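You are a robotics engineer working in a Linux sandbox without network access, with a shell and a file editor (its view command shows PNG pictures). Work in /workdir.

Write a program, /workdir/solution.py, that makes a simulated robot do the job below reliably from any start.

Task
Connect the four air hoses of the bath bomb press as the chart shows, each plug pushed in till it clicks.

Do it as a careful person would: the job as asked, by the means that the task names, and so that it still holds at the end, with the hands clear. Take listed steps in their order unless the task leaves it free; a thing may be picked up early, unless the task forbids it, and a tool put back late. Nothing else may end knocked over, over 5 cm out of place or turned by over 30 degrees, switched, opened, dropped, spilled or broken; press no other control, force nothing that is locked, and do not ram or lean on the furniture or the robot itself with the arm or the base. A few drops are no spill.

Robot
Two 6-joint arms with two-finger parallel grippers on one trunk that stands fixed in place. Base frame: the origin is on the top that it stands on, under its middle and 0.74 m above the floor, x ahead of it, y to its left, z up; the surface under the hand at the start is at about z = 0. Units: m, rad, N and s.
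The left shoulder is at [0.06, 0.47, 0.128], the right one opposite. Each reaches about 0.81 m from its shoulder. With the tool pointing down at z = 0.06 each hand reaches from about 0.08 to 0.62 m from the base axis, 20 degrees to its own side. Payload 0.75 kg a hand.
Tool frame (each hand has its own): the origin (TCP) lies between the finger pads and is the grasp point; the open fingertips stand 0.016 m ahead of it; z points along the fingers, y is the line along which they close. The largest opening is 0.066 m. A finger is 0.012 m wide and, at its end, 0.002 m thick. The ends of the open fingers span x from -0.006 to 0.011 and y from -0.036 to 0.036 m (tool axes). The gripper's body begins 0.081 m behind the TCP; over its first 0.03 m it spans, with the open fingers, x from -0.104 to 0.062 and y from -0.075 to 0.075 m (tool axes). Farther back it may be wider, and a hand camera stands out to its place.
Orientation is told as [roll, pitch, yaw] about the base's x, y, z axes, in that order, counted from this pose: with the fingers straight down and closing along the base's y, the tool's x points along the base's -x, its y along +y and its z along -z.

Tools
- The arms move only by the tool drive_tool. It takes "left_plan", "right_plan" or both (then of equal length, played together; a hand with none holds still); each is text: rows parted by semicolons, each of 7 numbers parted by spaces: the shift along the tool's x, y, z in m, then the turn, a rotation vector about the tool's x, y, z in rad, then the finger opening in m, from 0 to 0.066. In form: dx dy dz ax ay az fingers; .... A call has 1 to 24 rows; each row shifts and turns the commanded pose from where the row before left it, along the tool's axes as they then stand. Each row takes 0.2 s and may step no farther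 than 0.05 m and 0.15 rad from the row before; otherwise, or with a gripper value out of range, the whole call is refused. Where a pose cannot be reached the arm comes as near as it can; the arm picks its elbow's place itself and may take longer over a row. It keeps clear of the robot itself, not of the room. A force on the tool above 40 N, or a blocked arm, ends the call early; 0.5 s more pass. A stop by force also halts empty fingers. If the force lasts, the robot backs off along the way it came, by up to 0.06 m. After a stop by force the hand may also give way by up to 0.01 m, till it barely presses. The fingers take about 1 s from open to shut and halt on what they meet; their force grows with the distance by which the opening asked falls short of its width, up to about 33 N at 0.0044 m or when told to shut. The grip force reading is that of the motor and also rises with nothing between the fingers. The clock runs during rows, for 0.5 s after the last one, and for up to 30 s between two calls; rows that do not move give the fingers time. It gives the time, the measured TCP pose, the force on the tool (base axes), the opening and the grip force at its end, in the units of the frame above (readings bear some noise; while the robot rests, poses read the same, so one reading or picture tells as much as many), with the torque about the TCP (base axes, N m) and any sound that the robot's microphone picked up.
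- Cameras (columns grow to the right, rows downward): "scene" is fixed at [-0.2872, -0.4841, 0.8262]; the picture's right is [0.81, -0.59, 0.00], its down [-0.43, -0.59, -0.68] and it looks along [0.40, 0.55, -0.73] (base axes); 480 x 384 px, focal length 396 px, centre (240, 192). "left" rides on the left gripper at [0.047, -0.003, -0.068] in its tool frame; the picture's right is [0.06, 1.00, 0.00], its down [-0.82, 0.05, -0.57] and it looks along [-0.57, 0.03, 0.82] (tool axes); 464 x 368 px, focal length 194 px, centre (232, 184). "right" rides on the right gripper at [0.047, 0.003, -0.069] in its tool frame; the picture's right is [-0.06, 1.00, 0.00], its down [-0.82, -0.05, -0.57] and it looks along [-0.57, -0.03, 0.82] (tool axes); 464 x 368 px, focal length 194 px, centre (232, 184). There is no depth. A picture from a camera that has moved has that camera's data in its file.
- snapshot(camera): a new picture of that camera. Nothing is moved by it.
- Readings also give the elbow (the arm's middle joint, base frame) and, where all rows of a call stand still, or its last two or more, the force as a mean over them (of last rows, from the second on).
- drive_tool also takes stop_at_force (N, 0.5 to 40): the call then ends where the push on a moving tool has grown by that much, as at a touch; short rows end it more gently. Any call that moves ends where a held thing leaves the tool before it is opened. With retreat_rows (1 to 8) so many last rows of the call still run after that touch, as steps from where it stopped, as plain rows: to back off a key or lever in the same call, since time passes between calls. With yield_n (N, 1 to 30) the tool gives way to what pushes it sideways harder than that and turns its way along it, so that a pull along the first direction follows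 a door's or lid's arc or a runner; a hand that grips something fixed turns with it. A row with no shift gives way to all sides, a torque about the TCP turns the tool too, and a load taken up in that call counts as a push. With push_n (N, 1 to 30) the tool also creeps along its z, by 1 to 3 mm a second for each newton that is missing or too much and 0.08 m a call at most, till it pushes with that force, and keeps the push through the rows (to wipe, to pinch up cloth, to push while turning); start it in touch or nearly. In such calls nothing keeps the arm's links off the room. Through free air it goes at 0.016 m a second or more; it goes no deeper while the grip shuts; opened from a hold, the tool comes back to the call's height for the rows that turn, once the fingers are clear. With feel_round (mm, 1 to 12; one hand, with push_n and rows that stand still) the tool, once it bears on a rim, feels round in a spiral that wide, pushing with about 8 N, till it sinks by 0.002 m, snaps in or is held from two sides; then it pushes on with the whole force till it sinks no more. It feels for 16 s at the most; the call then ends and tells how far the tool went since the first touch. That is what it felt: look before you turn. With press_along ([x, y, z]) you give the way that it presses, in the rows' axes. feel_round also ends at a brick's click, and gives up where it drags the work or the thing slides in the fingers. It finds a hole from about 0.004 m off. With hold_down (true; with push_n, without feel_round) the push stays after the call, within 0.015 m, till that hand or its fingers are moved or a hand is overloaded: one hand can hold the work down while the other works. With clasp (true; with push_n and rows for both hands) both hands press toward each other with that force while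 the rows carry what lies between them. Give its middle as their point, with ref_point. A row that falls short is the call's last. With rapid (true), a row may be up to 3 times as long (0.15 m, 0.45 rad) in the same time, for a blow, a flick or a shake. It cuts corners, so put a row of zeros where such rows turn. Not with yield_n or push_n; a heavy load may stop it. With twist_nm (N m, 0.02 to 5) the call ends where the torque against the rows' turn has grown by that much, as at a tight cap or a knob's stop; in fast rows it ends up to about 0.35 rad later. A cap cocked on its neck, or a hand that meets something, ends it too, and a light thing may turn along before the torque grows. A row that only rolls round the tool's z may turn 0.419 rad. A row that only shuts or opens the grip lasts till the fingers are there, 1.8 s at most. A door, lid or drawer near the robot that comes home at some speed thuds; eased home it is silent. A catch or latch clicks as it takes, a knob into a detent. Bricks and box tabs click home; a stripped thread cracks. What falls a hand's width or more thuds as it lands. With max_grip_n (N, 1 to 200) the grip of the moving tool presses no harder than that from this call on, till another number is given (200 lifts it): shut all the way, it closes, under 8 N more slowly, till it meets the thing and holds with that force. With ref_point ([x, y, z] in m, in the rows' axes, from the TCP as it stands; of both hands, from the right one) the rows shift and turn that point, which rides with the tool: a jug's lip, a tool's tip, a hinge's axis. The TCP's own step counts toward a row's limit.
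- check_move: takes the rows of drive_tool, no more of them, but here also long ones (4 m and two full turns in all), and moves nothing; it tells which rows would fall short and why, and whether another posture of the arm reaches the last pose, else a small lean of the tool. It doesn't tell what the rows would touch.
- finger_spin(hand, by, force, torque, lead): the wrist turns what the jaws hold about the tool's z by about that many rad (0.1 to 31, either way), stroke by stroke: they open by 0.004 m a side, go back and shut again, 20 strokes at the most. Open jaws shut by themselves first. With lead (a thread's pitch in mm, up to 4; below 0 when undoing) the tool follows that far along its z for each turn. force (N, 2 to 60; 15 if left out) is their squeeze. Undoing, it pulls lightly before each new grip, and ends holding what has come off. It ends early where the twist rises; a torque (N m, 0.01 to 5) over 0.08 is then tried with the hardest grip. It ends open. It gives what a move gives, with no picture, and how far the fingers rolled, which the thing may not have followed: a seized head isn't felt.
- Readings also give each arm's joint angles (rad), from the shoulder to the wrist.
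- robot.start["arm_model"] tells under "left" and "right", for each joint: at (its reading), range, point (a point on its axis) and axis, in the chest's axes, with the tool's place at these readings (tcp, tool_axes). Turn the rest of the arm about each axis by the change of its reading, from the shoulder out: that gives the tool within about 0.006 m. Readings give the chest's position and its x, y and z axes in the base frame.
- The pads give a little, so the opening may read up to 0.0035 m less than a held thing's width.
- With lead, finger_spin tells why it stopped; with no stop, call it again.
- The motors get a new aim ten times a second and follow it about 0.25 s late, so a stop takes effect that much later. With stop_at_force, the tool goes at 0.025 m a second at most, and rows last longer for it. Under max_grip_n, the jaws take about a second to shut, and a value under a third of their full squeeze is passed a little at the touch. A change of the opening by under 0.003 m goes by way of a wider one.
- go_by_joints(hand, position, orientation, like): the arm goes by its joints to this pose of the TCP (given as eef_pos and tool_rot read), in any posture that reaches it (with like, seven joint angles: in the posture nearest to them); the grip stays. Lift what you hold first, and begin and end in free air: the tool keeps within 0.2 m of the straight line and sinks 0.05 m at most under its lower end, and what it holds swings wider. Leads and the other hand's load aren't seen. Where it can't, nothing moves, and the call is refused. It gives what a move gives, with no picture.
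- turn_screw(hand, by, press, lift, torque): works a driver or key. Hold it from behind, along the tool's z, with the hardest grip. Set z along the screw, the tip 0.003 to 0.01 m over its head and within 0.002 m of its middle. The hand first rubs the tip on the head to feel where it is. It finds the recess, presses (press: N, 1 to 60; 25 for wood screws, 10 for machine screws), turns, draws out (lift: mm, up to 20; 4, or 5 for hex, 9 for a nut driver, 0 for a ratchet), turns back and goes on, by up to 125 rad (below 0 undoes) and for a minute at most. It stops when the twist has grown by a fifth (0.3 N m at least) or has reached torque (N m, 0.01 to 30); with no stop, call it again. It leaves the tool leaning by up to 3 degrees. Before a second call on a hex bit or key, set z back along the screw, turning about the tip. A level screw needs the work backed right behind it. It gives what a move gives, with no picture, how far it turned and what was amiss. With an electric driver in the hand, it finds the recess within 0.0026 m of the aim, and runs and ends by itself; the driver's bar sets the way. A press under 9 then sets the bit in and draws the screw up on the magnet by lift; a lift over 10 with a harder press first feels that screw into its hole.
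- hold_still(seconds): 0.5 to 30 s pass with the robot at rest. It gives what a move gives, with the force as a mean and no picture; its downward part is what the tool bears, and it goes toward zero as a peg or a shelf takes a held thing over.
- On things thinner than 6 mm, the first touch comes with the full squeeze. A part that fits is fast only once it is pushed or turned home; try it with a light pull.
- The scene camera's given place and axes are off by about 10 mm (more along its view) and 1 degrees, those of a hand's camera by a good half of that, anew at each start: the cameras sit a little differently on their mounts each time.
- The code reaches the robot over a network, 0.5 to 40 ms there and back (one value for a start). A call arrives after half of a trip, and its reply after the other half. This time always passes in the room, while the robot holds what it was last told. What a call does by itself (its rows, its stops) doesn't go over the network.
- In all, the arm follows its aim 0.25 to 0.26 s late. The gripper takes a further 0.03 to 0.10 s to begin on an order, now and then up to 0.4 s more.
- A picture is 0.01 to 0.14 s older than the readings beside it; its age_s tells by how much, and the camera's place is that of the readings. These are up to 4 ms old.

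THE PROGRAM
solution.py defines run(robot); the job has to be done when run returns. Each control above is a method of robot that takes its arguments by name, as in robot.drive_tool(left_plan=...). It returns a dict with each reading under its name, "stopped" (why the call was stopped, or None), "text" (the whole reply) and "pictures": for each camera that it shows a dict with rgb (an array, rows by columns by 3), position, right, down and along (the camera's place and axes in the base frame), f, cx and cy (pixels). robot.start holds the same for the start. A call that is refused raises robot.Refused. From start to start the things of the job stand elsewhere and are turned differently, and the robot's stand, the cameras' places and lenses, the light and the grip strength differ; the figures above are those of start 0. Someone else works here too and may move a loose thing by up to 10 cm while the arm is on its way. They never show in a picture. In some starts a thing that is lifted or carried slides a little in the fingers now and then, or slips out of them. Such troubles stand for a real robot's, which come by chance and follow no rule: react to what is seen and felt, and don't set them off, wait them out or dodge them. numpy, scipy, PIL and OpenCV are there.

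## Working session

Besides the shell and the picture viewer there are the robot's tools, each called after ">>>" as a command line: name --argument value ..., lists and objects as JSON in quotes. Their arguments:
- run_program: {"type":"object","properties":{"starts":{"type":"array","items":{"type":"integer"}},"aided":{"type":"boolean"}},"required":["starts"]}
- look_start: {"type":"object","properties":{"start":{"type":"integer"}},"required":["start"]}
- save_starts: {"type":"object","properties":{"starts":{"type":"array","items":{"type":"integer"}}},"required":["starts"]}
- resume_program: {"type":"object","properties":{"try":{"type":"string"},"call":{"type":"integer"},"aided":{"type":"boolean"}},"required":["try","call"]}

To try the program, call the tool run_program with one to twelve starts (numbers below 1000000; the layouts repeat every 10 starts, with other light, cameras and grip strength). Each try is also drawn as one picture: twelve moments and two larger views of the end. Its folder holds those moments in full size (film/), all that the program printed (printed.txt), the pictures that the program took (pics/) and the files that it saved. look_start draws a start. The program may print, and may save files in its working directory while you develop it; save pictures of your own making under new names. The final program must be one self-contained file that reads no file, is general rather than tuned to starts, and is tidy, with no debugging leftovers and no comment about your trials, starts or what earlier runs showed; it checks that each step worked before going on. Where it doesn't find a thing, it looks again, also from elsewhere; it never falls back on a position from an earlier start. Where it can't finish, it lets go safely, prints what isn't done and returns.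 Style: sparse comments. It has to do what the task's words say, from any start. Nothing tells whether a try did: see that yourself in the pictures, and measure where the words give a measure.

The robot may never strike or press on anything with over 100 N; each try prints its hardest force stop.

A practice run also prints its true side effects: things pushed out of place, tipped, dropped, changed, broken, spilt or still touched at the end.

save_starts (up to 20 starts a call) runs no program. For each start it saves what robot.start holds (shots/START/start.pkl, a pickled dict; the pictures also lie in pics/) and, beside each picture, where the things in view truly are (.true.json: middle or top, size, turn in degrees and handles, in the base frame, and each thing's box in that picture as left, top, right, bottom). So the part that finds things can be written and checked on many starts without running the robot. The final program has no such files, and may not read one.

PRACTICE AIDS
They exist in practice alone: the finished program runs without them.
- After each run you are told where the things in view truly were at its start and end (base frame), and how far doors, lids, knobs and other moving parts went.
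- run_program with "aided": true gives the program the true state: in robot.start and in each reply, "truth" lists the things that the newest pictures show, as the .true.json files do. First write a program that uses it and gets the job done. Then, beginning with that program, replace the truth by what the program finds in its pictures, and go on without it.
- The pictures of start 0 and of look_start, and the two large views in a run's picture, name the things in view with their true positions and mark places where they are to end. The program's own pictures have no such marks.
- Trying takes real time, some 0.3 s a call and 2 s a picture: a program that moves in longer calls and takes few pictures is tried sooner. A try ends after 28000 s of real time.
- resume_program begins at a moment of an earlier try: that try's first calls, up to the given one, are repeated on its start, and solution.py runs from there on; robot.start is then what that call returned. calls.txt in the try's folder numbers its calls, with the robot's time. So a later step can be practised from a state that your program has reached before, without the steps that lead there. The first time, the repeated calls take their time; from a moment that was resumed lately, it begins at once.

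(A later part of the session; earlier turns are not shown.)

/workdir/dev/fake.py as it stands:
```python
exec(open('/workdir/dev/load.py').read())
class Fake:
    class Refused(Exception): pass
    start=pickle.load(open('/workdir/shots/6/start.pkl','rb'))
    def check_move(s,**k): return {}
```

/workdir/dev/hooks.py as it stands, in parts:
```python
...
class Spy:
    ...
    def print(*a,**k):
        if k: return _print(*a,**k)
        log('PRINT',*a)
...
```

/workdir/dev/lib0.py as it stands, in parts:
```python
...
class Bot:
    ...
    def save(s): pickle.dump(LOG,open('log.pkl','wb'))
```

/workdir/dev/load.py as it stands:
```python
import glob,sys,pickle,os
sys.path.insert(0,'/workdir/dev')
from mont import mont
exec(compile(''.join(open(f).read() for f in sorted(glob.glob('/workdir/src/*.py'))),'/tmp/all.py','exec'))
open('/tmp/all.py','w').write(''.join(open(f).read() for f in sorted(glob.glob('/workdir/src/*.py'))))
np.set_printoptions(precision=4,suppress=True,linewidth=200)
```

```bash
cd /workdir; cat dev/hooks.py; cat dev/brief.sh; cat dev/pickshots.py; cat dev/t.py; ls runs/041_start566795/pics | sed -n 1,8p;  ls runs/041_start566795/pics | tail -4; grep -n "snapshot" runs/041_start566795/calls.txt | awk '{print $1,$2,$3,$4,$5}' | sed -n 60,130p | tr '\n' ';' | cut -c1-2500
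```

```text
import pickle,traceback,time
LOGF=open('log.txt','w'); SH=[]; DATA=[]; G={'truth':[],'t':0,'n':0}
np.set_printoptions(precision=1,suppress=True,linewidth=200)
def log(*a): print('%d'%G['n'],*a,file=LOGF,flush=True)
def e6(a,b): return difference(a,b)*[1e3,1e3,1e3,57.3,57.3,57.3]
def pp(p): return None if p is None else '(%.1f %.1f %.1f y%.0f p%.1f)'%(*p[:3,3]*1e3,np.arctan2(p[1,0],p[0,0])/DEG,np.arcsin(p[2,0])/DEG)
def ph(p): return None if p is None else '(x%.1f y%.1f z%.1f tilt%.1f yaw%.1f)'%(*p[:3,3]*1e3,np.arcsin(p[2,0])/DEG,np.arcsin(p[1,0])/DEG)
def tr(c): return [(*[int(round(v*1e3)) for v in t['centre']],int((t['yaw']+270)%360-180),t['tilt']) for t in G['truth'] if t['name']==c+' hose plug']
class Spy:
    def __init__(s,r): s.r=r;s.start=r.start;s.Refused=r.Refused
    def __getattr__(s,n):
        def f(**k):
            r=getattr(s.r,n)(**k);G['n']+=1
            if n=='snapshot' and 'truth' in r: G['truth']=r['truth']
            if r.get('heard'): log('HEARD',r['heard'])
            if r.get('stopped'): log('STOPPED',r['stopped'])
            for h in HANDS:
                if r.get(h+' hand would fall short'): log('  short',h,r[h+' hand would fall short'][-130:])
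            return r
        return f
def wrap(cls,name,after=None,before=None):
    f=getattr(cls,name) if cls else globals()[name]
    def g(*a,**k):
        if before: before(*a,**k)
        r=f(*a,**k)
        if after: after(r,*a,**k)
        return r
    setattr(cls,name,g) if cls else globals().__setitem__(name,g)
def kept(s,arm):
    J=G['job'];SH.append(dict(tag='%d %s'%(G['n'],traceback.extract_stack()[-3].name[:9]),rgb=s.rgb.astype(np.float16),q=s.q,hand=arm.hand,cam=s.camera(),tool=s.tool(),mount=arm.mount,gap=s.gap,P=J.press,focal=s.focal,centre=s.centre,truth=G['truth'],colour=G.get('colour'),seated=set(J.seated)));s.rec=SH[-1];s.idx=len(SH)-1
wrap(Arm,'look',kept)
def fitted(r,views,colour,guess,*a,in_hand=False,**k):
    s=views[-1][0];s.rec['plug']=s.tool()@r[0] if in_hand else r[0];s.rec['guess']=guess;s.rec['in_hand']=in_hand
    if k.get('start') is None or not in_hand: log('  fit #%d'%s.idx,ph(r[0])+' from '+ph(guess)+' '+pp(s.rec['plug']) if in_hand else pp(r[0]),'%.2f'%r[1],tr(colour))
wrap(None,'fit_plug',fitted)
wrap(Job,'__init__',lambda r,s,*a:G.update(job=s))
wrap(Job,'survey',lambda r,s,*a:log('press',pp(s.press),[a.offsets[:6]/DEG for a in s.arms],[a.offsets[6:9]*1e3 for a in s.arms],{c:['%.2f'%x+pp(p) for x,p,_ in v] for c,v in s.lying.items()}))
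wrap(Job,'find',lambda r,s,c:log('find #%d'%(len(SH)-1),c,['%.2f'%x+pp(p) for x,p,_ in r],tr(c)),lambda s,c:G.update(colour=c))
wrap(Job,'choose',lambda r,s,*a:log('choose',r and (r[0].arm.hand,pp(r[0].item),r[0].skew,r[1])))
wrap(Job,'pick',lambda r,s,c,t:log('pick',ph(r),t.arm.gap,t.arm.force),lambda s,c,t:log('take',t.arm.hand,pp(t.item),t.skew,t.tilt,'hose' if t.by_hose else 'plug','%.1f'%t.cost))
def roomed(r,shot,*a):
    if traceback.extract_stack()[-3].name.startswith('pick'): log('  room %.2f'%r[0],r[1][:2,3]*1e3,'%.1f'%(r[2]*1e3))
wrap(None,'finger_room',roomed)
wrap(Job,'set_down',lambda r,s,arm,p:log('set down',pp(p@frame(np.diag([-1,1,-1]))),arm.gap))
wrap(Job,'check_port',lambda r,s,c,k:log('checked',k,k in s.seated),lambda s,c,k:G.update(colour=c))
wrap(Job,'travel',None,lambda s,a,g,h=.1:h>.1 and log('ABOVE high',h))
wrap(Job,'check_press',lambda r,s:log('PRESS AT',pp(s.press)))
wrap(Arm,'pull',lambda r,s:G['pulls'].append(int(round(r))))
_haul=Arm.haul
def haul(s,path):
    G['pulls']=[]
    try: _haul(s,path)
    finally: log('  HAUL' if max(G['pulls'],default=0)>3 else '    guarded','%.4f'%s.gap,*G['pulls'])
Arm.haul=haul
wrap(Job,'draw_into_sight',None,lambda *a:log('DRAW INTO SIGHT'))
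wrap(Job,'lay_aside',None,lambda *a:log('LAY ASIDE'))
wrap(Job,'draw_out',lambda r,*a:log('drawn',r),lambda *a:log('DRAW OUT'))
wrap(Job,'pinned',lambda r,s,c,p,ps,tw:log('  pinned',r,len(ps),pp(p.pose)))
wrap(Job,'tipped_clear',lambda r,s,a,p,h:log('  held',ph(h),'LEANT %.0f'%(np.linalg.norm(difference(r,h)[3:])/DEG) if np.abs(r-h).max()>1e-4 else ''))
def settled(r,shot,paint,guess,aside):
    if aside>.004: log('  hose #%d %.2f'%(shot.idx,r[0]),pp(r[1]))
wrap(None,'settle_on_hose',settled)
wrap(Job,'see_port',lambda r,s,*a:log('  port',None if r is None else r*1e3))
wrap(Job,'insert',lambda r,s,*a:log('insert',r))
def pushing(s,arm,mouth): G['mouth']=mouth;log('  at mouth',e6(arm.tool(),mouth))
wrap(Job,'push_home',lambda r,*a:log('  pushed',r),pushing)
wrap(Arm,'bear',lambda r,s,m,f:log('    bear',e6(s.tool(),G.get('mouth',s.tool())),s.force))
wrap(Arm,'send',lambda r,s,aims,**k:DATA.append((s.hand,traceback.extract_stack()[-3].name,s.aim.copy(),s.q.copy(),s.force,s.torque,s.chain.jacobian(s.q)[1],G['n'])))
wrap(Arm,'creep',lambda r,s,p,*a:log('    creep',e6(s.tool(),p),s.force))
_print=print
_run=run
def run(robot):
    global print
    def print(*a,**k):
        if k: return _print(*a,**k)
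        log('PRINT',*a)
    t0=time.process_time()
    try: _run(Spy(robot))
    except Exception: log(traceback.format_exc());_print('CRASH')
    finally:
        pickle.dump(SH,open('shots.pkl','wb'));pickle.dump(DATA,open('data.pkl','wb'));_print('seated',len(G['job'].seated),'cpu %.0f'%(time.process_time()-t0))
# brief.sh RUN [from] [to]
awk -v a=${2:-0} -v b=${3:-99999} '$1>=a && $1<=b' /workdir/runs/$1/log.txt | grep -v "creep\|bear\|fit #\|  held\|at mouth\|room\|  short\|  port\|guarded\|  hose\|HEARD snap\|pushed\|insert\|checked.*True\|choose\|drawn True\|PRINT.*stopped\|^[0-9]* press" | sed 's/ p-*0.0//g; s/ 7.4//g; s/ \[\]$//; s/(the readings.*//; s/; the commanded.*//; s/stopped in row [0-9]* //; s/the force on the tool//; s/pick (.*) /pick /' | cut -c1-120
exec(open('/workdir/dev/show.py').read().split("if __name__")[0])
ims=[]
for a in sys.argv[1:]:
    run,lo,hi=a.split(':')
    D=pickle.load(open(f'/workdir/runs/{run}/shots.pkl','rb'))
    for i,d in enumerate(D):
        if int(lo)<=int(d['tag'].split()[0])<=int(hi): ims.append(draw(dict(d,tag=f"{run[-2:]} #{i} {d['tag']}",P=None),1,(0,0,464,368)))
print(len(ims));mont(ims[:16],'/workdir/dev/a.png',4)
exec(open('/workdir/dev/fake.py').read())
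def reshot(d):
    s=Shot.__new__(Shot);s.rgb=d['rgb'].astype(np.float32);s.grey=s.rgb.mean(2);s.size=np.array(s.grey.shape[::-1]);s.focal=d['focal'];s.centre=d['centre'];s.gap=d['gap']
    class A: mount=d['mount']
    s.arm=A;s.camera=lambda:d['cam'];s.tool=lambda:d['tool'];s.clutter=clutter(s);s.hide_fingers();return s
000_left.json
000_left.png
000_right.json
000_right.png
000_scene.json
000_scene.png
005_left.json
005_left.png
994_left.json
994_left.png
997_left.json
997_left.png
461:461 567.1 s snapshot ;507:507 639.9 s snapshot ;511:511 647.0 s snapshot ;514:514 648.4 s snapshot ;518:518 652.2 s snapshot ;521:521 655.1 s snapshot ;558:558 706.0 s snapshot ;564:564 713.5 s snapshot ;568:568 717.0 s snapshot ;592:592 736.1 s snapshot ;594:594 737.6 s snapshot ;637:637 793.6 s snapshot ;641:641 797.1 s snapshot ;645:645 801.1 s snapshot ;662:662 829.9 s snapshot ;665:665 832.8 s snapshot ;668:668 835.7 s snapshot ;711:711 882.6 s snapshot ;732:732 907.9 s snapshot ;735:735 909.7 s snapshot ;738:738 911.8 s snapshot ;742:742 919.3 s snapshot ;745:745 920.9 s snapshot ;748:748 922.8 s snapshot ;752:752 928.1 s snapshot ;755:755 929.6 s snapshot ;758:758 931.5 s snapshot ;761:761 933.6 s snapshot ;765:765 941.4 s snapshot ;768:768 943.0 s snapshot ;771:771 944.9 s snapshot ;775:775 951.0 s snapshot ;778:778 952.6 s snapshot ;781:781 954.5 s snapshot ;784:784 956.4 s snapshot ;787:787 958.3 s snapshot ;791:791 965.7 s snapshot ;794:794 967.2 s snapshot ;797:797 969.1 s snapshot ;801:801 974.9 s snapshot ;804:804 976.5 s snapshot ;807:807 978.8 s snapshot ;811:811 986.5 s snapshot ;814:814 988.0 s snapshot ;817:817 990.0 s snapshot ;821:821 995.3 s snapshot ;824:824 996.6 s snapshot ;827:827 998.5 s snapshot ;830:830 1000.6 s snapshot ;834:834 1008.0 s snapshot ;837:837 1009.5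 s snapshot ;840:840 1011.4 s snapshot ;844:844 1017.5 s snapshot ;847:847 1019.0 s snapshot ;850:850 1020.9 s snapshot ;853:853 1022.7 s snapshot ;856:856 1024.6 s snapshot ;860:860 1032.2 s snapshot ;863:863 1033.8 s snapshot ;866:866 1035.7 s snapshot ;870:870 1041.4 s snapshot ;873:873 1043.0 s snapshot ;876:876 1045.3 s snapshot ;880:880 1052.8 s snapshot ;883:883 1054.3 s snapshot ;886:886 1056.2 s snapshot ;890:890 1061.9 s snapshot ;893:893 1063.6 s snapshot ;897:897 1070.5 s snapshot ;900:900 1072.2 s snapshot ;904:904 1078.0 s snapshot ;
```

```bash
cd /workdir; python3 - <<'E'
from PIL import Image, ImageDraw
import glob
ns=[461,507,514,521,558,564,568,592,594,637,641,711,732,735,738,742]
W=Image.new('RGB',(464*4,368*4))
for i,n in enumerate(ns):
    f=glob.glob(f'runs/041_start566795/pics/{n:03d}_*.png')
    if not f: print('no',n); continue
    im=Image.open(f[0]).convert('RGB'); ImageDraw.Draw(im).text((5,5),f[0].split('/')[-1],fill=(255,0,255))
    W.paste(im,(464*(i%4),368*(i//4)))
W.save('dev/a.png')
E
```

```text
no 461
no 514
no 521
no 558
no 564
no 568
no 592
no 594
no 637
no 641
no 711
no 732
no 735
no 738
no 742
```

View /workdir/dev/a.png

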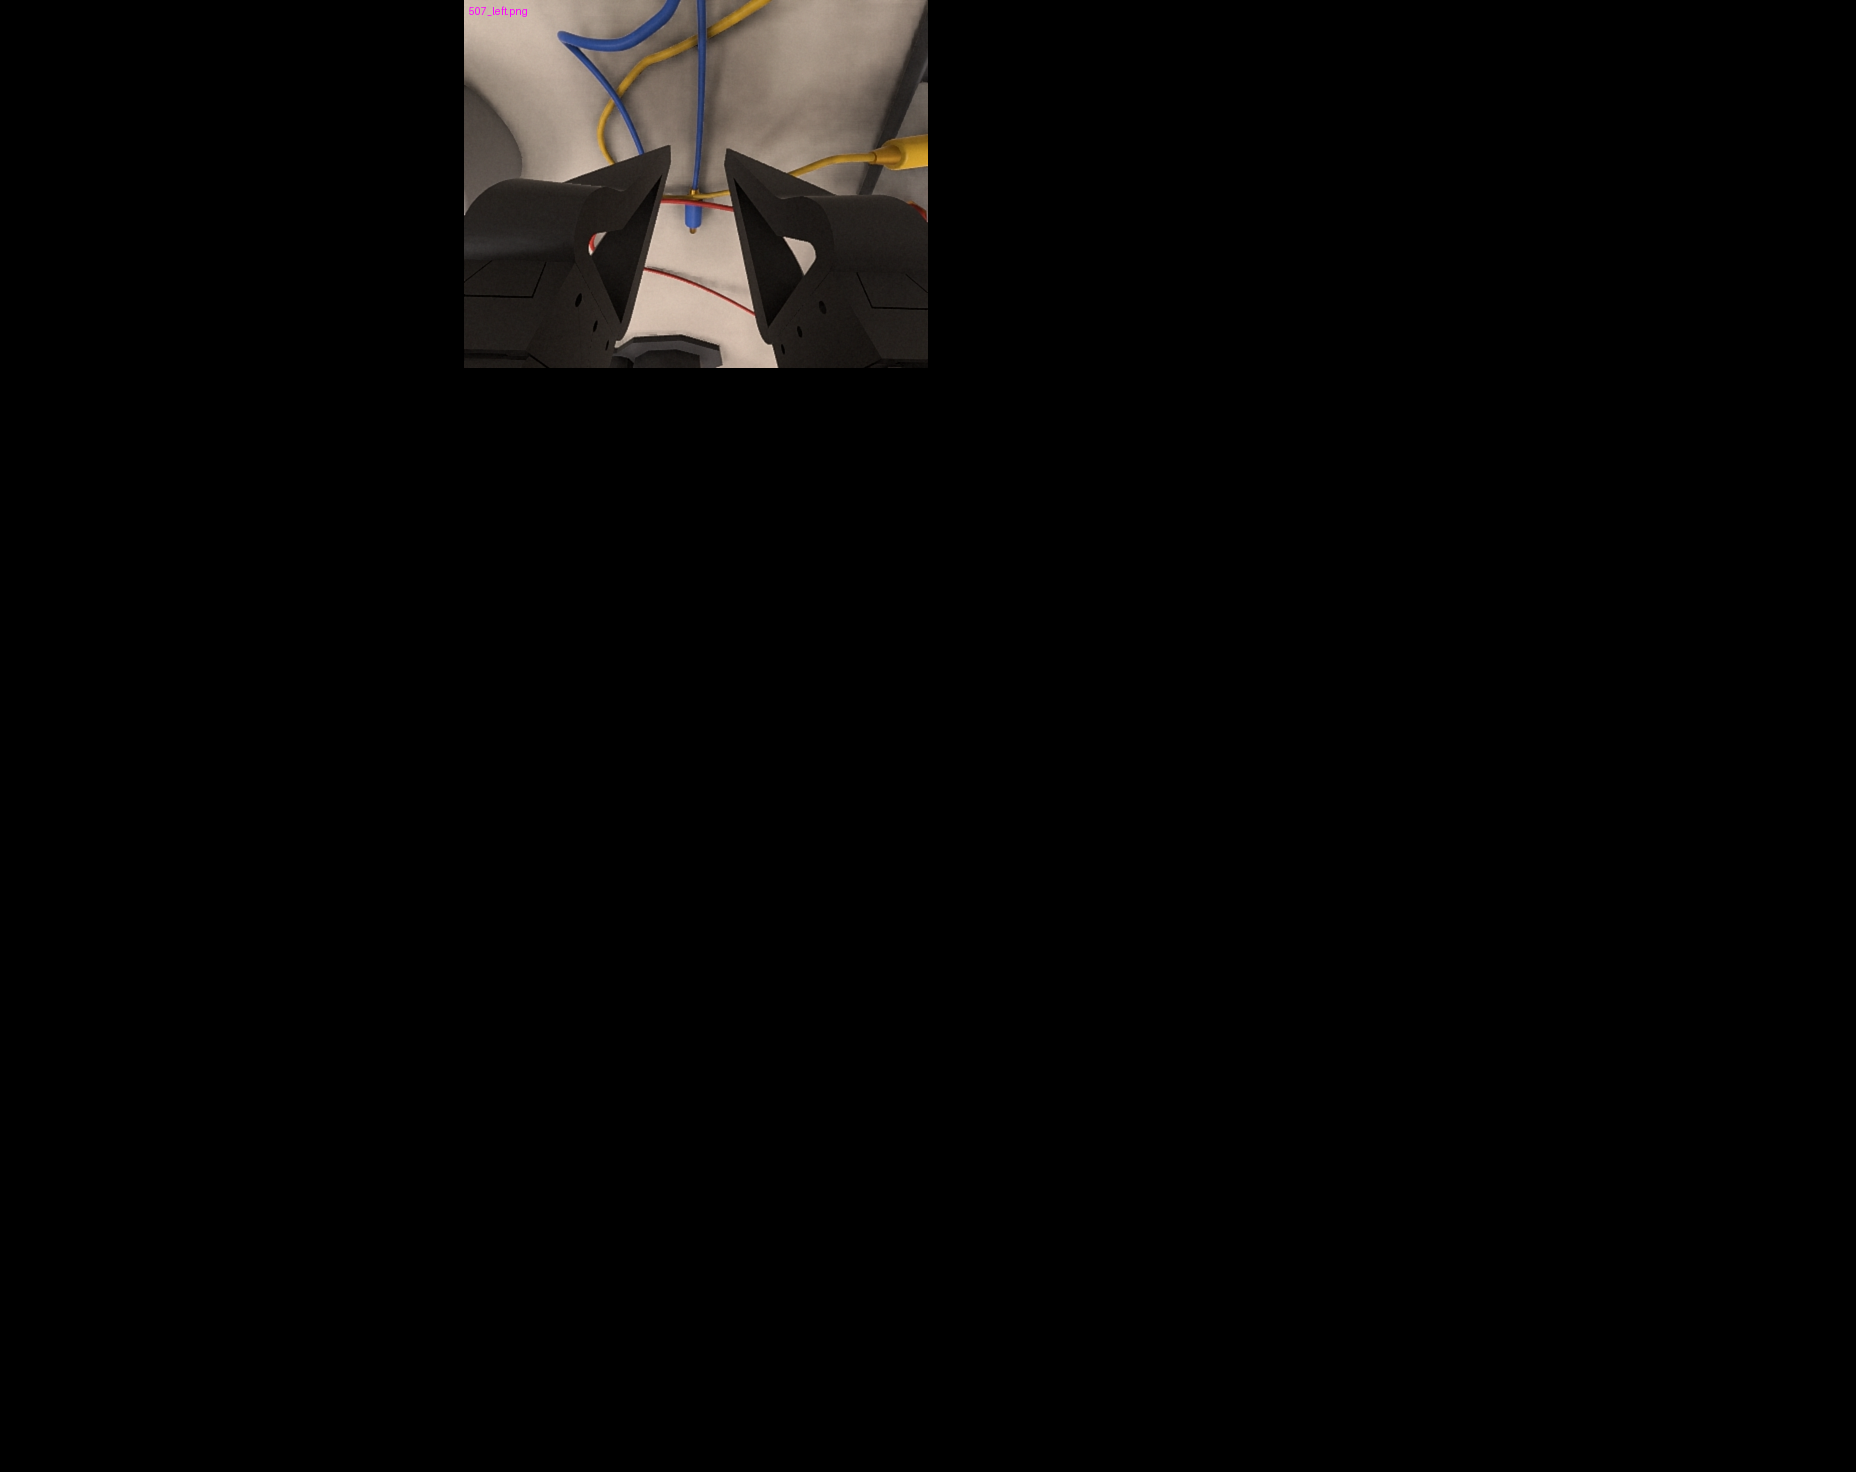

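```bash
cd /workdir; ls runs/041_start566795/pics | grep png | sort -n | sed 's/.png//; s/left/L/; s/right/R/' | tr '\n' ' ' | cut -c1-1500; cat runs/041_start566795/pics/507_left.json | head -c 600; sed -n '505,509p;728,736p' runs/041_start566795/calls.txt | cut -c1-150
```

```text
000_L 000_R 000_scene 005_L 007_L 010_L 012_L 014_L 017_L 019_L 023_R 025_R 028_R 030_R 032_R 035_R 037_R 042_L 047_R 053_L 057_L 059_L 081_L 103_L 107_L 111_L 114_L 134_L 159_R 162_R 167_R 170_R 173_R 195_R 214_R 217_R 221_R 225_R 227_R 251_R 270_R 275_R 277_R 280_R 310_R 329_R 338_R 341_R 343_R 368_R 388_R 391_R 394_R 401_L 404_L 462_L 467_L 472_L 492_R 496_L 499_L 504_L 507_L 555_R 559_L 562_L 566_L 569_L 608_L 614_L 618_L 643_L 645_L 689_L 693_L 697_L 715_R 718_R 721_R 765_R 787_L 790_L 793_L 797_R 800_R 803_R 807_L 810_L 813_L 816_L 820_R 823_R 827_R 831_L 834_L 837_L 840_L 843_L 847_R 850_R 853_R 857_L 860_L 863_L 867_R 870_R 873_R 878_L 881_L 884_L 887_L 891_R 894_R 897_R 901_L 904_L 907_L 910_L 913_L 917_R 920_R 923_R 927_L 930_L 933_L 938_R 941_R 944_R 948_L 951_L 955_R 958_R 962_L 965_L 968_L 971_L 975_R 978_R 981_R 984_R 988_L 991_L 994_L 997_L 1002_R 1005_R 1008_R 1012_L 1015_L 1018_L 1021_L 1024_L 1028_R 1031_R 1034_R 1038_L 1041_L 1044_L 1048_R 1051_R 1054_R 1058_L 1061_L 1065_L 1068_L 1072_R 1075_R 1078_R 1082_L 1085_L 1088_L 1091_L 1094_L 1098_R 1101_R 1104_R 1108_L 1111_L 1114_L 1118_R 1121_R 1124_R 1129_L 1132_L 1135_L 1138_L 1142_R 1145_R 1148_R 1152_L 1155_L 1158_L 1161_L 1164_L 1168_R 1171_R 1174_R 1178_L 1181_L 1184_L 1188_R 1191_R 1194_R 1199_L 1202_L 1205_L 1208_L 1212_R 1215_R 1218_R 1222_L 1225_L 1228_L 1231_L 1234_L 1238_R 1241_R 1244_R 1248_L 1251_L 1254_L 1258_R 1261_R 1264_R 1268_L 1272_L 1276_R 1279_R 1283_L 1286_L 1289_L 1292_L 1296_R 1299_R 13
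{"position": [0.1781, 0.0175, 0.1218], "right": [0.9872, -0.159, 0.0141], "down": [-0.1373, -0.8, 0.5842], "along": [-0.0816, -0.5786, -0.8115], "f": 194.4, "cx": 232.0, "cy": 184.0, "age_s": 0.056}505 636.7 s check_move
506 639.9 s drive_tool
507 639.9 s snapshot
508 643.7 s drive_tool
509 643.8 s check_move
728 901.6 s drive_tool
729 905.2 s drive_tool
730 905.2 s check_move
731 907.8 s drive_tool
732 907.9 s snapshot
733 908.1 s check_move
734 909.7 s drive_tool
735 909.7 s snapshot
736 910.0 s check_move
```

```bash
cd /workdir; python3 - <<'E'
from PIL import Image, ImageDraw
import glob
ns=[492,555,559,608,614,618,643,645,689,715,787,790,793,807,810,813]
W=Image.new('RGB',(464*4,368*4))
for i,n in enumerate(ns):
    f=glob.glob(f'runs/041_start566795/pics/{n:03d}_*.png')
    if not f: print('no',n); continue
    im=Image.open(f[0]).convert('RGB'); ImageDraw.Draw(im).text((5,5),f[0].split('/')[-1],fill=(255,0,255))
    W.paste(im,(464*(i%4),368*(i//4)))
W.save('dev/a.png')
E
```

```text
(no output)
```

View /workdir/dev/a.png

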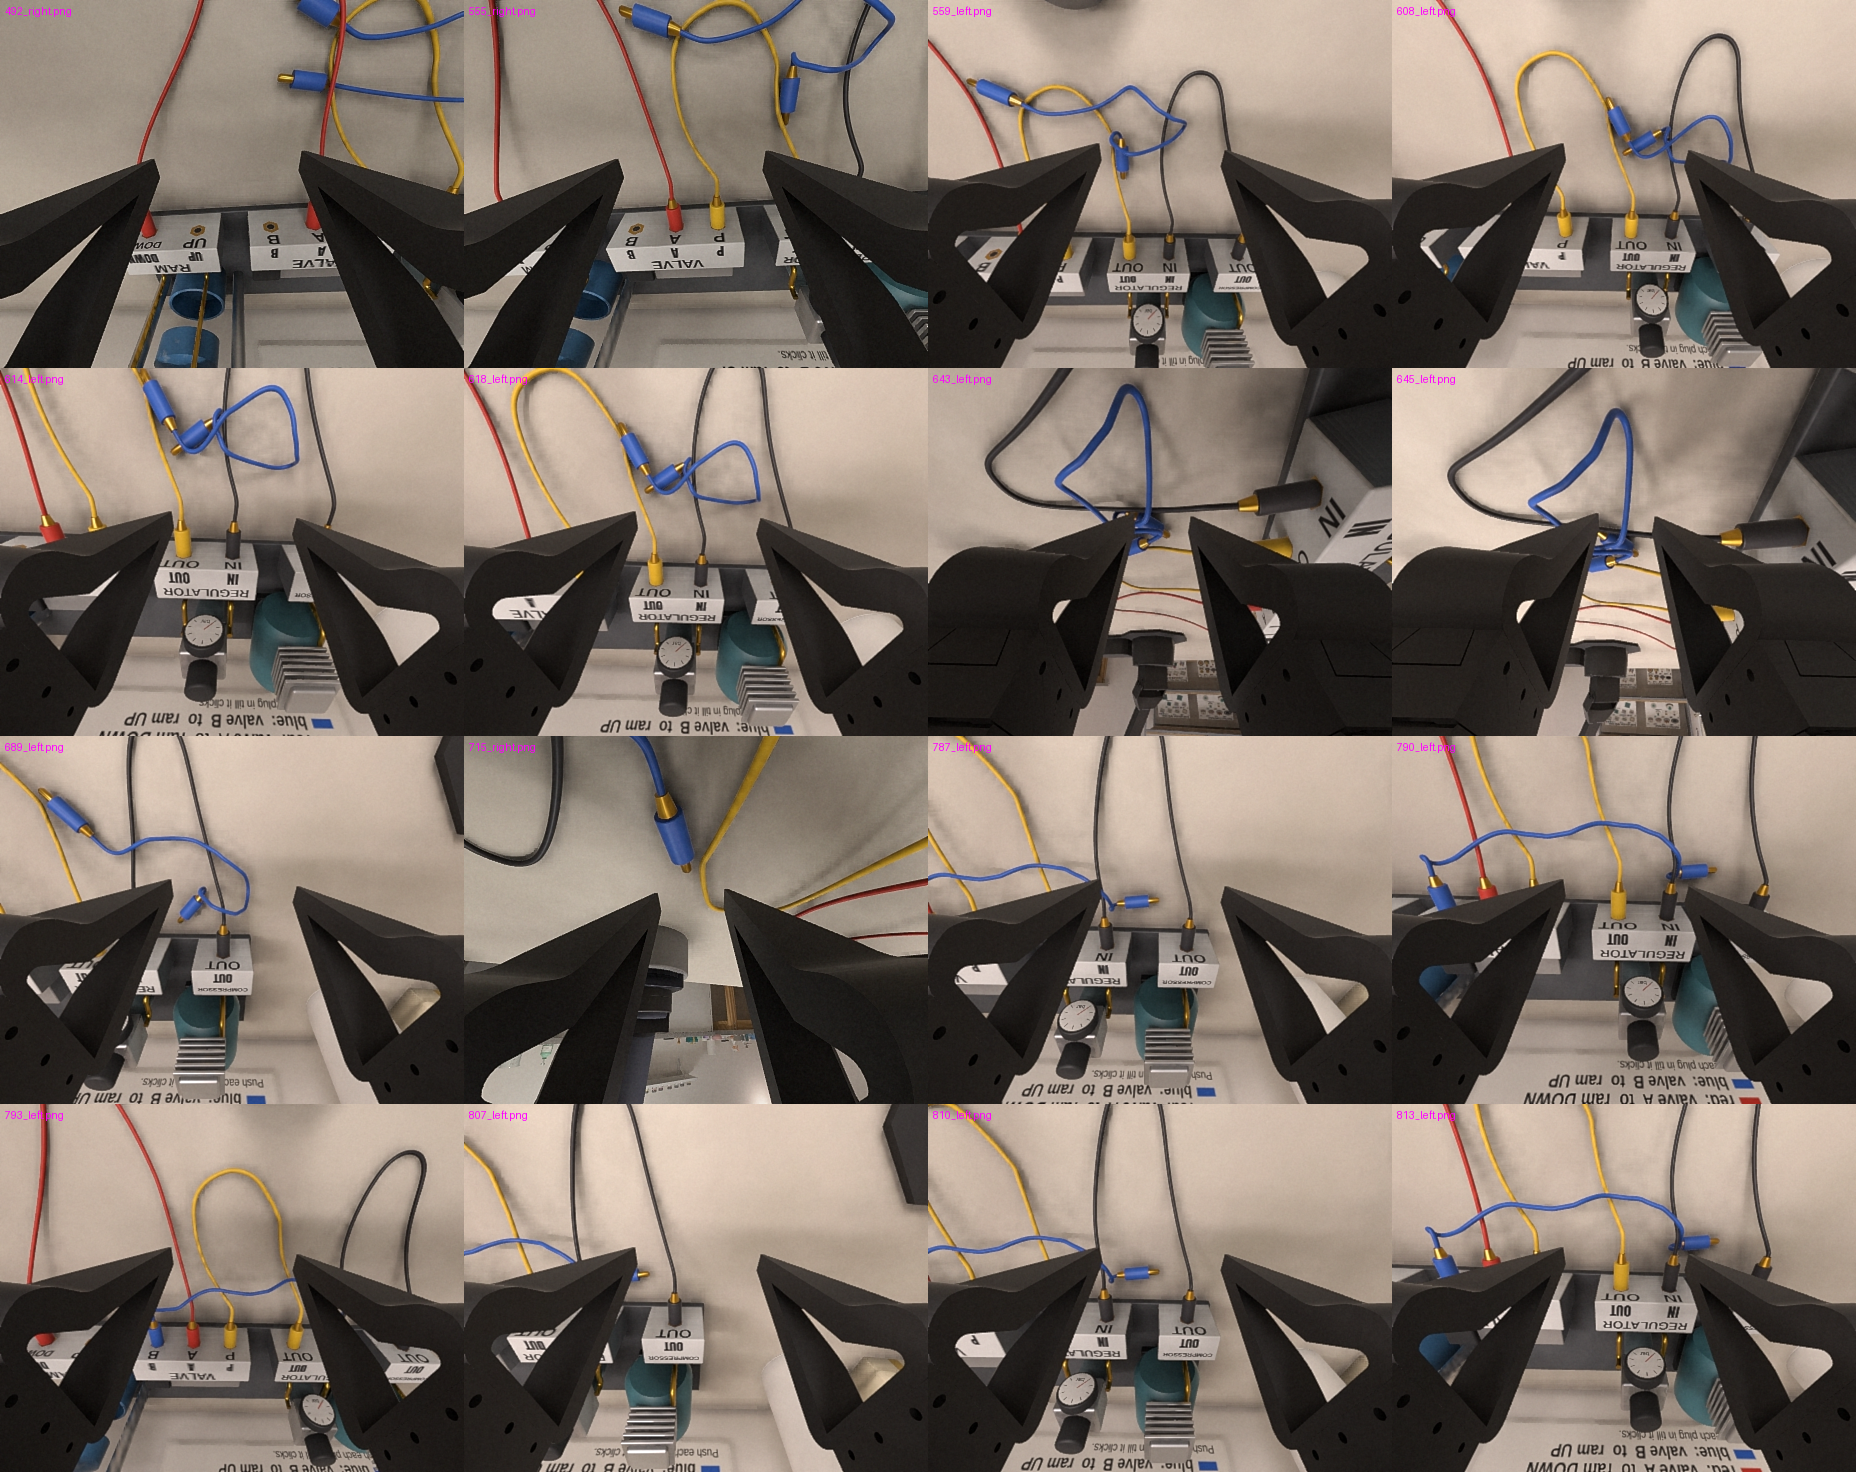

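```bash
cd /workdir; cat src/c_plug.py; sed -n 1,95p src/b_see.py
```

```text
def plug_radius(x):
    nose = np.sqrt(np.maximum(NIPPLE_R ** 2 - np.maximum(x - TIP + NIPPLE_R, 0) ** 2, 0))
    cone = np.interp(x, [TAIL, -BARREL_END], [TAIL_R, CONE_R], left=0)
    return np.where(x > BARREL_END, nose, np.where(x < -BARREL_END, cone, BARREL_R))


def plug_outline(eye):
    """The plug's outline from an eye in its frame: points, ways, outsides, brass, barrel behind."""
    rows, axis = [], np.array([1.0, 0, 0])
    bearing, away = np.arctan2(eye[2], eye[1]), np.hypot(eye[1], eye[2])

    def spoke(angle):
        return np.array([0, np.cos(bearing + angle), np.sin(bearing + angle)])

    for x0, x1, r0, r1, count, brass in ((-0.012, 0.012, BARREL_R, BARREL_R, 9, 0),
                                         (0.016, TIP - NIPPLE_R, NIPPLE_R, NIPPLE_R, 4, 1),
                                         (TAIL, -BARREL_END, TAIL_R, CONE_R, 5, 1)):
        slope = (r1 - r0) / (x1 - x0)
        angle = np.arccos(np.clip((r0 + slope * (eye[0] - x0)) / away, -1, 1))
        for side, x in itertools.product((1, -1), np.linspace(x0 + 0.001, x1 - 0.001, count)):
            out = spoke(side * angle)
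            rows.append([*(x * axis + (r0 + slope * (x - x0)) * out), *(axis + slope * out), *out, brass])
    for end, angle in itertools.product((1, -1), np.arange(-75, 76, 12.5) * DEG):
        angle += np.pi * (end * eye[0] > BARREL_END)
        rows.append([*(end * BARREL_END * axis + BARREL_R * spoke(angle)), *spoke(angle + np.pi / 2),
                     *(end * axis + spoke(angle)), 0])
    ball = (TIP - NIPPLE_R) * axis
    ahead = unit(np.cross(eye - ball, spoke(np.pi / 2)))
    for angle in np.arange(-60, 61, 20) * DEG:
        out = np.cos(angle) * ahead + np.sin(angle) * spoke(np.pi / 2)
        rows.append([*(ball + NIPPLE_R * out), *np.cross(out, unit(eye - ball)), *out, 1])
    rows = np.array(rows)
    points, along, outward, brass = rows[:, :3], rows[:, 3:6], rows[:, 6:9], rows[:, 9] > 0
    sight = unit(eye - points)
    normal = unit(np.cross(sight, along))
    normal *= np.sign((normal * outward).sum(1))[:, None]
    reach = np.arange(-0.04, 0.04, 0.0005)

    def meets(aside):
        ray = (points + aside * normal)[:, None] + sight[:, None] * reach[:, None]
        return np.hypot(ray[..., 1], ray[..., 2]) < plug_radius(ray[..., 0])

    outer, inner = meets(0.0007), meets(-0.0007)
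    covered = np.where(brass, (outer | inner)[:, reach > 0.005].any(1), outer.any(1))
    keep = ~covered & ~(brass & outer[:, reach >= 0].any(1))
    return points[keep], along[keep], normal[keep], brass[keep], outer.any(1)[keep]


def paint_strength(shot, colour):
    """An image that is high on this colour and rises linearly across its edges."""
    red, green, blue = shot.rgb.transpose(2, 0, 1)
    return {"red": red - green, "blue": blue - red, "yellow": green - blue, "brass": green - blue,
            "black": 0.7 * (1 - shot.rgb.max(2))}[colour]


def paint_share(shot, colour):
    """For each pixel, from 0 to 1, how much it looks like this colour."""
    red, green, blue = shot.rgb.transpose(2, 0, 1)
    top = shot.rgb.max(2)

    def above(value, low, high):
        return np.clip((value - low) / (high - low), 0, 1)

    if colour == "black":
        return above(-top, -0.72, -0.5) * above(-(top - shot.rgb.min(2)) / (top + 0.1), -0.4, -0.25)
    strength = {"red": red - 1.15 * green, "blue": blue - np.maximum(red, 0.9 * green)}.get(colour, green - blue)
    return above(strength / (top + 0.1), 0.1, 0.28)


def clutter(shot):
    """For each pixel, from 0 to 1, how much it looks like a hose or a plug rather than bare table."""
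    dark = np.clip((0.6 - shot.rgb.max(2)) / 0.12, 0, 1)
    return np.max([dark] + [paint_share(shot, colour) for colour in ("red", "blue", "yellow")], axis=0)


def plug_likeness(shot, colour, middles, axes, shares):
    """How well plugs with these middles and axes match the picture, about 1 at best."""
    camera = shot.camera()
    sight = unit(camera[:3, 3] - middles)
    across = unit(np.cross(axes, sight))
    lean = (axes * sight).sum(1)
    stretch = np.minimum(BARREL_R * np.abs(lean) / np.sqrt(1.01 - lean ** 2), 0.0095)
    paint, brass = shares

    def look(image, spots, unseen):
        spots = np.array(spots)
        along = spots[:, 0] + stretch[:, None] * spots[:, 2] * (spots[:, 0] * lean[:, None] < 0)
        px = shot.project(camera, middles[:, None] + along[..., None] * axes[:, None] + spots[:, 1:2] * across[:, None])
        return np.where(shot.shows(px), sample(image, px), unseen)

    barrel = look(paint, [(x, y, 0) for x in (-0.0095, -0.004, 0.004, 0.0095) for y in (-0.005, 0, 0.005)], 0.3).mean(1)
    flanks = look(paint, [(x, y, 0) for y in (-0.0105, 0.0105) for x in (-0.01, 0, 0.01)], 0.5)
    beside = flanks.reshape(-1, 2, 3).mean(2)
    shoulders = look(paint, [(x, y, np.sign(x) * 0.6) for x in (-0.0185, 0.018) for y in (-0.0068, 0.0068)], 0.5)
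    nipple = look(brass, [(0.0175, 0, 0.8), (0.0215, 0, 0.3)], 0.2).mean(1)
    cone = look(brass, [(-0.017, 0, -0.7), (-0.0205, 0, -0.3)], 0.2).mean(1)
    hose = look(paint, [(x, y, 0) for x in (-0.03, -0.034, -0.038) for y in (-0.002, 0, 0.002)], 0.5)
    beyond = look(paint, [(x, y, 0) for x in (0.032, 0.036, 0.04) for y in (-0.002, 0, 0.002)], 0.3)
    lead = hose.reshape(-1, 3, 3).max(2).mean(1) - beyond.reshape(-1, 3, 3).max(2).mean(1)
    return barrel * (0.55 + 0.2 * lead + 0.25 * np.minimum(nipple, cone) - 0.35 * beside.min(1)
                     - 0.1 * beside.max(1) - 0.25 * shoulders.mean(1) + 0.2 * (nipple + cone - 2))


def spot_plugs(shot, colour, where, bridge=0):
    """Lying plugs whose middles pass where(), best first: (score, pose); a hose bridge px wide may cross them."""
    paint, brass, camera = paint_share(shot, colour), paint_share(shot, "brass"), shot.camera()
    closed = cv2.morphologyEx(paint, cv2.MORPH_CLOSE, cv2.getStructuringElement(cv2.MORPH_ELLIPSE, (bridge + 1,) * 2))
    shares = np.maximum(paint, np.minimum(closed, shot.clutter)), brass
    rows, columns = np.nonzero((shares[0] > 0.5) & (shot.hidden == 0))
    rays = shot.rays(camera, np.c_[columns, rows])
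    rays = rays[rays[:, 2] < -0.2]
    middles = camera[:3, 3] + rays * (BARREL_R - camera[2, 3]) / rays[:, 2:]
    middles = np.unique(np.round(middles[:, :2] / 0.0015), axis=0) * 0.0015
    middles = np.c_[middles, np.full(len(middles), BARREL_R)]
    middles = middles[where(middles) & (np.linalg.norm(middles - camera[:3, 3], axis=1) < 0.4)]
    ring = np.array([[np.cos(a), np.sin(a), 0] for a in np.arange(8) * np.pi / 4])
    solid = sample(shares[0], shot.project(camera, middles[:, None] + 0.0045 * ring)).mean(1) > 0.8
    near_brass = sample(brass, shot.project(camera, middles[:, None] + 0.02 * unit(
        np.vstack([ring + k * np.roll(ring, 1, axis=0) for k in (0, 0.35, 1, 2.9)])))).max(1, initial=0) > 0.4
    middles = middles[solid & near_brass]
    axes = np.array([[np.cos(a), np.sin(a), 0] for a in np.arange(0, 360, 7.5) * DEG])
    if not len(middles):
        return []
    scores = np.array([plug_likeness(shot, colour, middles, np.tile(a, (len(middles), 1)), shares) for a in axes])
    found = []
    while scores.max() > 0.4:
        a, m = np.unravel_index(scores.argmax(), scores.shape)
        found.append((scores[a, m], axis_frame(middles[m], axes[a])))
        local = place(inverse(found[-1][1]), middles)
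        scores[:, (np.abs(local[:, 0]) < 0.026) & (np.abs(local[:, 1]) < 0.012)] = 0
    return found


def fit_plug(views, colour, guess, spread, reaches=(5, 3, 2), start=None, in_hand=False):
    """Fits a plug's outline in views of (shot, camera); gives its pose and the share of the outline seen."""
    def posed(v):
        return guess @ nudge(np.r_[v[:3], 0, v[3:]])

    x = np.zeros(5)
    if start is not None:
        local = inverse(guess) @ start
        x = np.r_[local[:3, 3], -np.arcsin(local[2, 0]), np.arctan2(local[1, 0], local[0, 0])]
    images = [(-paint_strength(s, colour), -paint_strength(s, "brass")) for s, _ in views]
    for reach in reaches:
        data, expected = [], 0
        for (shot, camera), pair in zip(views, images):
            local = inverse(posed(x)) @ camera
            points, along, outward, brass, backed = plug_outline(local[:3, 3])
            px, normals = shot.normals(local, points, along, outward)
            for image, part in zip(pair, (~brass, brass & ~(backed & (colour == "yellow")))):
                free = in_hand and (colour != "black" or image is pair[1])
                found, seen = shot.find_edges(image, px[part], normals[part], reach, 0.06, free)
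                data.append((shot, camera, points[part][found], seen[found], normals[part][found]))
                expected += shot.shows(px[part] + 2 * normals[part], free).sum()

        def misses(v):
            back = inverse(posed(v))
            return np.concatenate([((s.project(back @ c, p) - u) * n).sum(1) for s, c, p, u, n in data]) / 0.7

        x = robust_fit(misses, x, spread, steps=3, scale=reach / 2)
    return posed(x), (np.abs(misses(x)) < 1.5).sum() / max(expected, 25)


def settle_on_hose(shot, paint, guess, aside):
    """The piece of lying hose that is at most this far beside the guess."""
    line = np.array(list(itertools.product(np.linspace(-0.012, 0.012, 9), (-0.0015, 0, 0.0015), [0])))
    moves = np.array(list(itertools.product(np.arange(-aside, aside + 1e-6, 0.00075), np.arange(-20, 21, 4))))
    pieces = [swung(guess @ frame(at=[0, y, 0]), angle) for y, angle in moves]
    scores = shot.values(paint, np.array([place(piece, line) for piece in pieces]), 0.3).mean(1)
    best = (scores - 0.05 * ((moves / [aside, 20]) ** 2).sum(1)).argmax()
    return Sighting(scores[best], pieces[best], shot)


def trace_hose(shots, colour, plug, count=23):
    """Sightings of the hose behind a lying plug, a centimetre apart, each facing the plug."""
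    paints, pieces, lost = [paint_share(shot, colour) for shot in shots], [], 0
    piece = axis_frame([*place(plug, [TAIL, 0, 0])[:2], HOSE_R], plug[:3, 0] * [1, 1, 0])
    while len(pieces) < count and lost < 3:
        seen = max((settle_on_hose(shot, paint, piece @ frame(at=[-0.01, 0, 0]), 0.003)
                    for shot, paint in zip(shots, paints)), key=lambda sighting: sighting.score)
        piece, lost = seen.pose, 0 if seen.score > 0.5 else lost + 1
        pieces.append(seen)
    return pieces[:len(pieces) - lost]


def right_way_round(plug, colour):
    """A sighting of a plug, turned round if the hose leaves it at the other end."""
    turned = plug._replace(pose=swung(plug.pose, 180))
    behind, ahead = (len(trace_hose([plug.shot], colour, way.pose)) for way in (plug, turned))
    return turned if ahead > 2 * behind + 2 else plug


def hose_mask(shot, colour):
    """An image that is 1 on long things of this colour."""
    paint = (paint_share(shot, colour) > 0.6) & (shot.clutter > 0.6) & (shot.hidden == 0)
    _, labels, stats, _ = cv2.connectedComponentsWithStats(paint.astype(np.uint8))
    return (paint & (stats[:, 2:4].max(1) > 60)[labels]).astype(np.float32)


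def lain_on(shot, item, top, colours):
    """Whether a hose of one of these colours hides some of these points on the top of a lying thing."""
    return any(shot.values(shot.hoses[colour], place(item, top), 0).max() > 0.7 for colour in colours)


def finger_room(shot, item, radius, skew):
    """Where fingers turned by skew can come down round a lying thing: (cost, middle in its frame, opening)."""
    least = (radius + 0.007 * abs(np.sin(skew * DEG))) / abs(np.cos(skew * DEG))
    out = np.arange(0.002, 0.0096, 0.0005)
    strip = np.array([[[x, least + y, 0] for x in np.linspace(-0.006, 0.006, 7)] for y in out])
    eye = place(inverse(item), shot.camera()[:3, 3])
    own = (radius + 1.6 * np.linalg.norm(eye) / shot.focal) * np.hypot(*eye[1:]) / eye[2]
    choices = []
    for slide in (0, -0.003, 0.003, -0.006):
        jaws, sides = swung(frame(at=[slide, 0, 0]), skew), []
        for side in (1, -1):
            spots = place(jaws, strip * [1, side, 1])
            met = (shot.values(shot.clutter, place(item, spots), 0.15) * (np.abs(spots[..., 1]) > own)).mean(1)
            sides.append(min((met[out < margin + 0.0026].max() + risk, least + margin)
                             for margin, risk in ((0.007, 0), (0.0045, 0.06), (0.002, 0.2))))
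        (cost_left, left), (cost_right, right) = sides
        choices.append((cost_left ** 2 + cost_right ** 2 + 15 * abs(slide),
                        jaws @ frame(at=[0, (left - right) / 2, 0]), left + right))
    return min(choices, key=lambda choice: choice[0])


def sample(image, pixels):
    return map_coordinates(image, [pixels[..., 1], pixels[..., 0]], order=1, mode="nearest")


class Shot:
    """A hand camera's picture, white-balanced, with the arm's state."""

    def __init__(self, arm, picture, q, gap):
        self.arm, self.q, self.gap = arm, q, gap
        self.focal = picture["f"]
        self.centre = np.array([picture["cx"], picture["cy"]]) - 0.5
        rgb = picture["rgb"].astype(np.float32)
        flat = cv2.GaussianBlur(rgb, (0, 0), 2)[::4, ::4].reshape(-1, 3)
        bright = flat[flat.sum(1) > 0.6 * np.percentile(flat.sum(1), 95)]
        self.rgb = cv2.GaussianBlur(rgb / np.median(bright, axis=0), (0, 0), 0.7)
        self.grey = self.rgb.mean(2)
        self.size = np.array(self.grey.shape[::-1])
        self.clutter = clutter(self)
        self.hide_fingers()

    @cached_property
    def hoses(self):
        return {colour: hose_mask(self, colour) for colour in CHART}

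    def tool(self):
        return self.arm.true_pose(self.q)

    def camera(self):
        return self.tool() @ self.arm.mount

    def project(self, camera, points):
        p = (points - camera[:3, 3]) @ camera[:3, :3]
        return np.where(p[..., 2:] > 0.005, p[..., :2] / np.maximum(p[..., 2:], 0.005), 50) * self.focal + self.centre

    def rays(self, camera, pixels):
        flat = (np.asarray(pixels, float) - self.centre) / self.focal
        return unit(np.concatenate([flat, np.ones_like(flat[..., :1])], -1) @ camera[:3, :3].T)

    def hide_fingers(self):
        self.hidden = np.zeros(self.grey.shape, np.uint8)
        bulge = [[0.032, 0.060, -0.035], [0.020, 0.028, -0.022]]
        for side in (1, -1):
            outline = (np.vstack([bulge, FINGER]) + [0, self.gap / 2, 0]) * [1, side, 1]
            px = self.project(self.arm.mount, outline)
            top = px[-1] + 9 * (px[-1] - px[-2])
            edge = self.centre[0] + side * 2000
            polygon = np.vstack([[edge, px[0, 1]], px, top, [edge, top[1]]])
            cv2.fillPoly(self.hidden, [polygon.round().astype(np.int32)], 1)
        self.hidden = cv2.dilate(self.hidden, np.ones((3, 3), np.uint8))

    def shows(self, pixels, despite_fingers=False):
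        inside = ((pixels > 1) & (pixels < self.size - 2)).all(-1)
        at = np.clip(pixels.round().astype(int), 0, self.size - 1)
        return inside & (despite_fingers | (self.hidden[at[..., 1], at[..., 0]] == 0))

    def values(self, image, points, unseen):
        px = self.project(self.camera(), points)
        return np.where(self.shows(px), sample(image, px), unseen)

    def normals(self, camera, points, along, outward):
        px = self.project(camera, points)
        tangent = unit(self.project(camera, points + 1e-4 * along) - px)
        normal = tangent[:, ::-1] * [1, -1]
        side = ((self.project(camera, points + 1e-4 * outward) - px) * normal).sum(1)
        return px, normal * np.where(side < 0, -1, 1)[:, None]

    def find_edges(self, image, pixels, normals, reach, least, despite_fingers=False):
        """Steepest rise of the image along each normal: whether there is one, and where."""
        steps = np.arange(-reach - 1, reach + 1.01, 0.25)
        line = pixels[:, None] + normals[:, None] * steps[:, None]
        profile = sample(image, line)
        rise = profile[:, 8:] - profile[:, :-8]
        shown = self.shows(line, despite_fingers)
        rise = np.where(shown[:, 8:] & shown[:, :-8], rise, -9)
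        best = (rise * (1 - 0.3 * (steps[4:-4] / reach) ** 2)).argmax(1)
        rows, near = np.arange(len(pixels)), np.clip(best[:, None] + np.arange(-3, 4), 0, rise.shape[1] - 1)
        peak, around = rise[rows, best], rise[rows[:, None], near]
        weight = np.maximum(around - 0.8 * peak[:, None], 0) + 1e-9
        offset = (weight * steps[near + 4]).sum(1) / weight.sum(1)
        found = (peak > least) & (around.min(1) > -9) & (np.abs(offset) < reach - 0.3)
        return found, pixels + normals * offset[:, None]


def finger_samples(gap):
    points, along, outward = [], [], []
    for side, (k, count) in itertools.product((1, -1), enumerate((14, 5, 14))):
        a, b = (FINGER[k:k + 2] + [0, gap / 2, 0]) * [1, side, 1]
        for t in np.linspace(0.12, 0.88, count):
            points.append(a + t * (b - a))
            along.append(b - a)
            outward.append([1, 0, 0] if k == 0 else [0, -side, 0])
    return np.array(points), np.array(along), np.array(outward, float)
```

>>> save_starts --starts '[566795]'

```text
shots/566795: start.pkl, pics/000_scene.true.json, pics/000_right.true.json, pics/000_left.true.json
```

```bash
cd /workdir; grep -c "DRAW INTO SIGHT" runs/*/log.txt | grep -v ":0"; for r in $(grep -l "DRAW INTO SIGHT" runs/03[5-9]*/log.txt runs/04*/log.txt); do echo == $r; grep -A6 "DRAW INTO SIGHT" $r | grep -v "creep\|fit #\|short\|guarded" | head -12 | cut -c1-140; done; echo; for r in runs/03[6-9]*/log.txt runs/04*/log.txt; do echo -n "$(basename $(dirname $r)):$(grep -c ' hose [-0-9.]*$' $r) "; done
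```

```text
runs/027_start21/log.txt:4
runs/027_start24/log.txt:4
runs/027_start66/log.txt:4
runs/030_start120566/log.txt:3
runs/032_start120566/log.txt:2
runs/033_start208/log.txt:1
runs/033_start646/log.txt:1
runs/034_start120566/log.txt:1

036_start120566:5 036_start320:4 036_start866:2 037_start1206:1 037_start1303:2 037_start1408:4 037_start1509:1 037_start320:4 038_start2010:1 038_start2116:1 038_start2223:1 038_start2338:3 038_start2449:2 038_start2551:0 038_start2662:1 038_start2774:1 038_start2885:6 038_start2997:0 040_start3100:0 040_start3210:5 040_start3320:4 040_start3436:1 040_start3546:2 040_start3656:4 040_start3768:2 040_start3878:2 040_start3985:4 040_start4095:2 040_start4103:2 040_start4212:1 
```

```bash
cd /workdir; cat dev/fake.py; ls runs | grep -v "^0[0-3]" | head -30; cat dev/layouts.json | head -c 1500
```

```text
exec(open('/workdir/dev/load.py').read())
class Fake:
    class Refused(Exception): pass
    start=pickle.load(open('/workdir/shots/6/start.pkl','rb'))
    def check_move(s,**k): return {}
040_start3100
040_start3210
040_start3320
040_start3436
040_start3546
040_start3656
040_start3768
040_start3878
040_start3985
040_start4095
040_start4103
040_start4212
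041_start511240
041_start522351
041_start533462
041_start544573
041_start555684
041_start566795
041_start577806
041_start588917
041_start599028
041_start610139
041_start621246
[[["bath", 0.355, 0.013, 1.0], ["bath", 0.36, 0.017, 2.0], ["black", 0.078, 0.042, 91.0], ["black", 0.119, 0.042, 90.0], ["blue", 0.049, -0.272, -172.0], ["blue", 0.055, -0.313, -168.0], ["red", 0.11, 0.134, 88.0], ["red", 0.15, 0.132, 88.0], ["yellow", 0.157, 0.005, 82.0], ["yellow", 0.196, -0.002, 82.0]], [["bath", 0.398, 0.017, 0.0], ["black", 0.183, 0.12, 100.0], ["black", 0.225, 0.125, 99.0], ["blue", 0.066, -0.299, -179.0], ["blue", 0.066, -0.26, 178.0], ["red", 0.062, -0.056, 101.0], ["red", 0.102, -0.049, 101.0], ["yellow", 0.151, 0.042, 91.0], ["yellow", 0.171, 0.035, 103.0]], [["bath", 0.38, 0.011, 2.0], ["black", 0.145, 0.042, 116.0], ["black", 0.181, 0.06, 116.0], ["blue", 0.089, -0.312, -173.0], ["blue", 0.094, -0.354, -171.0], ["red", 0.071, -0.046, 71.0], ["red", 0.108, -0.06, 71.0], ["yellow", 0.199, -0.016, 82.0], ["yellow", 0.241, -0.023, 82.0]], [["bath", 0.379, 0.07, 4.0], ["black", 0.162, 0.221, 101.0], ["black", 0.202, 0.226, 102.0], ["blue", 0.082, -0.266, 154.0], ["blue", 0.102, -0.228, 153.0], ["red", 0.072, 0.148, 122.0], ["red", 0.106, 0.169, 122.0], ["yellow", 0.177, 0.033, 110.0], ["yellow", 0.219, 0.034, 91.0]], [["bath", 0.407, -0.022, -4.0], ["black", 0.176, 0.103, 77.0], ["black", 0.215, 0.093, 76.0], ["blue", 0.079, -0.356, -180.0], ["blue", 0.081, -0.307, 175.0], ["red", 0.064, -0.056, 91.0], ["red", 0.104, -0.055, 91.0], ["yellow", 0.201, -0.015, 91.0], ["yellow", 0.238, -0.019, 83.0]], [["bath", 0.387, -0.033, 1.0], ["black", 0.151, 0.114,
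```

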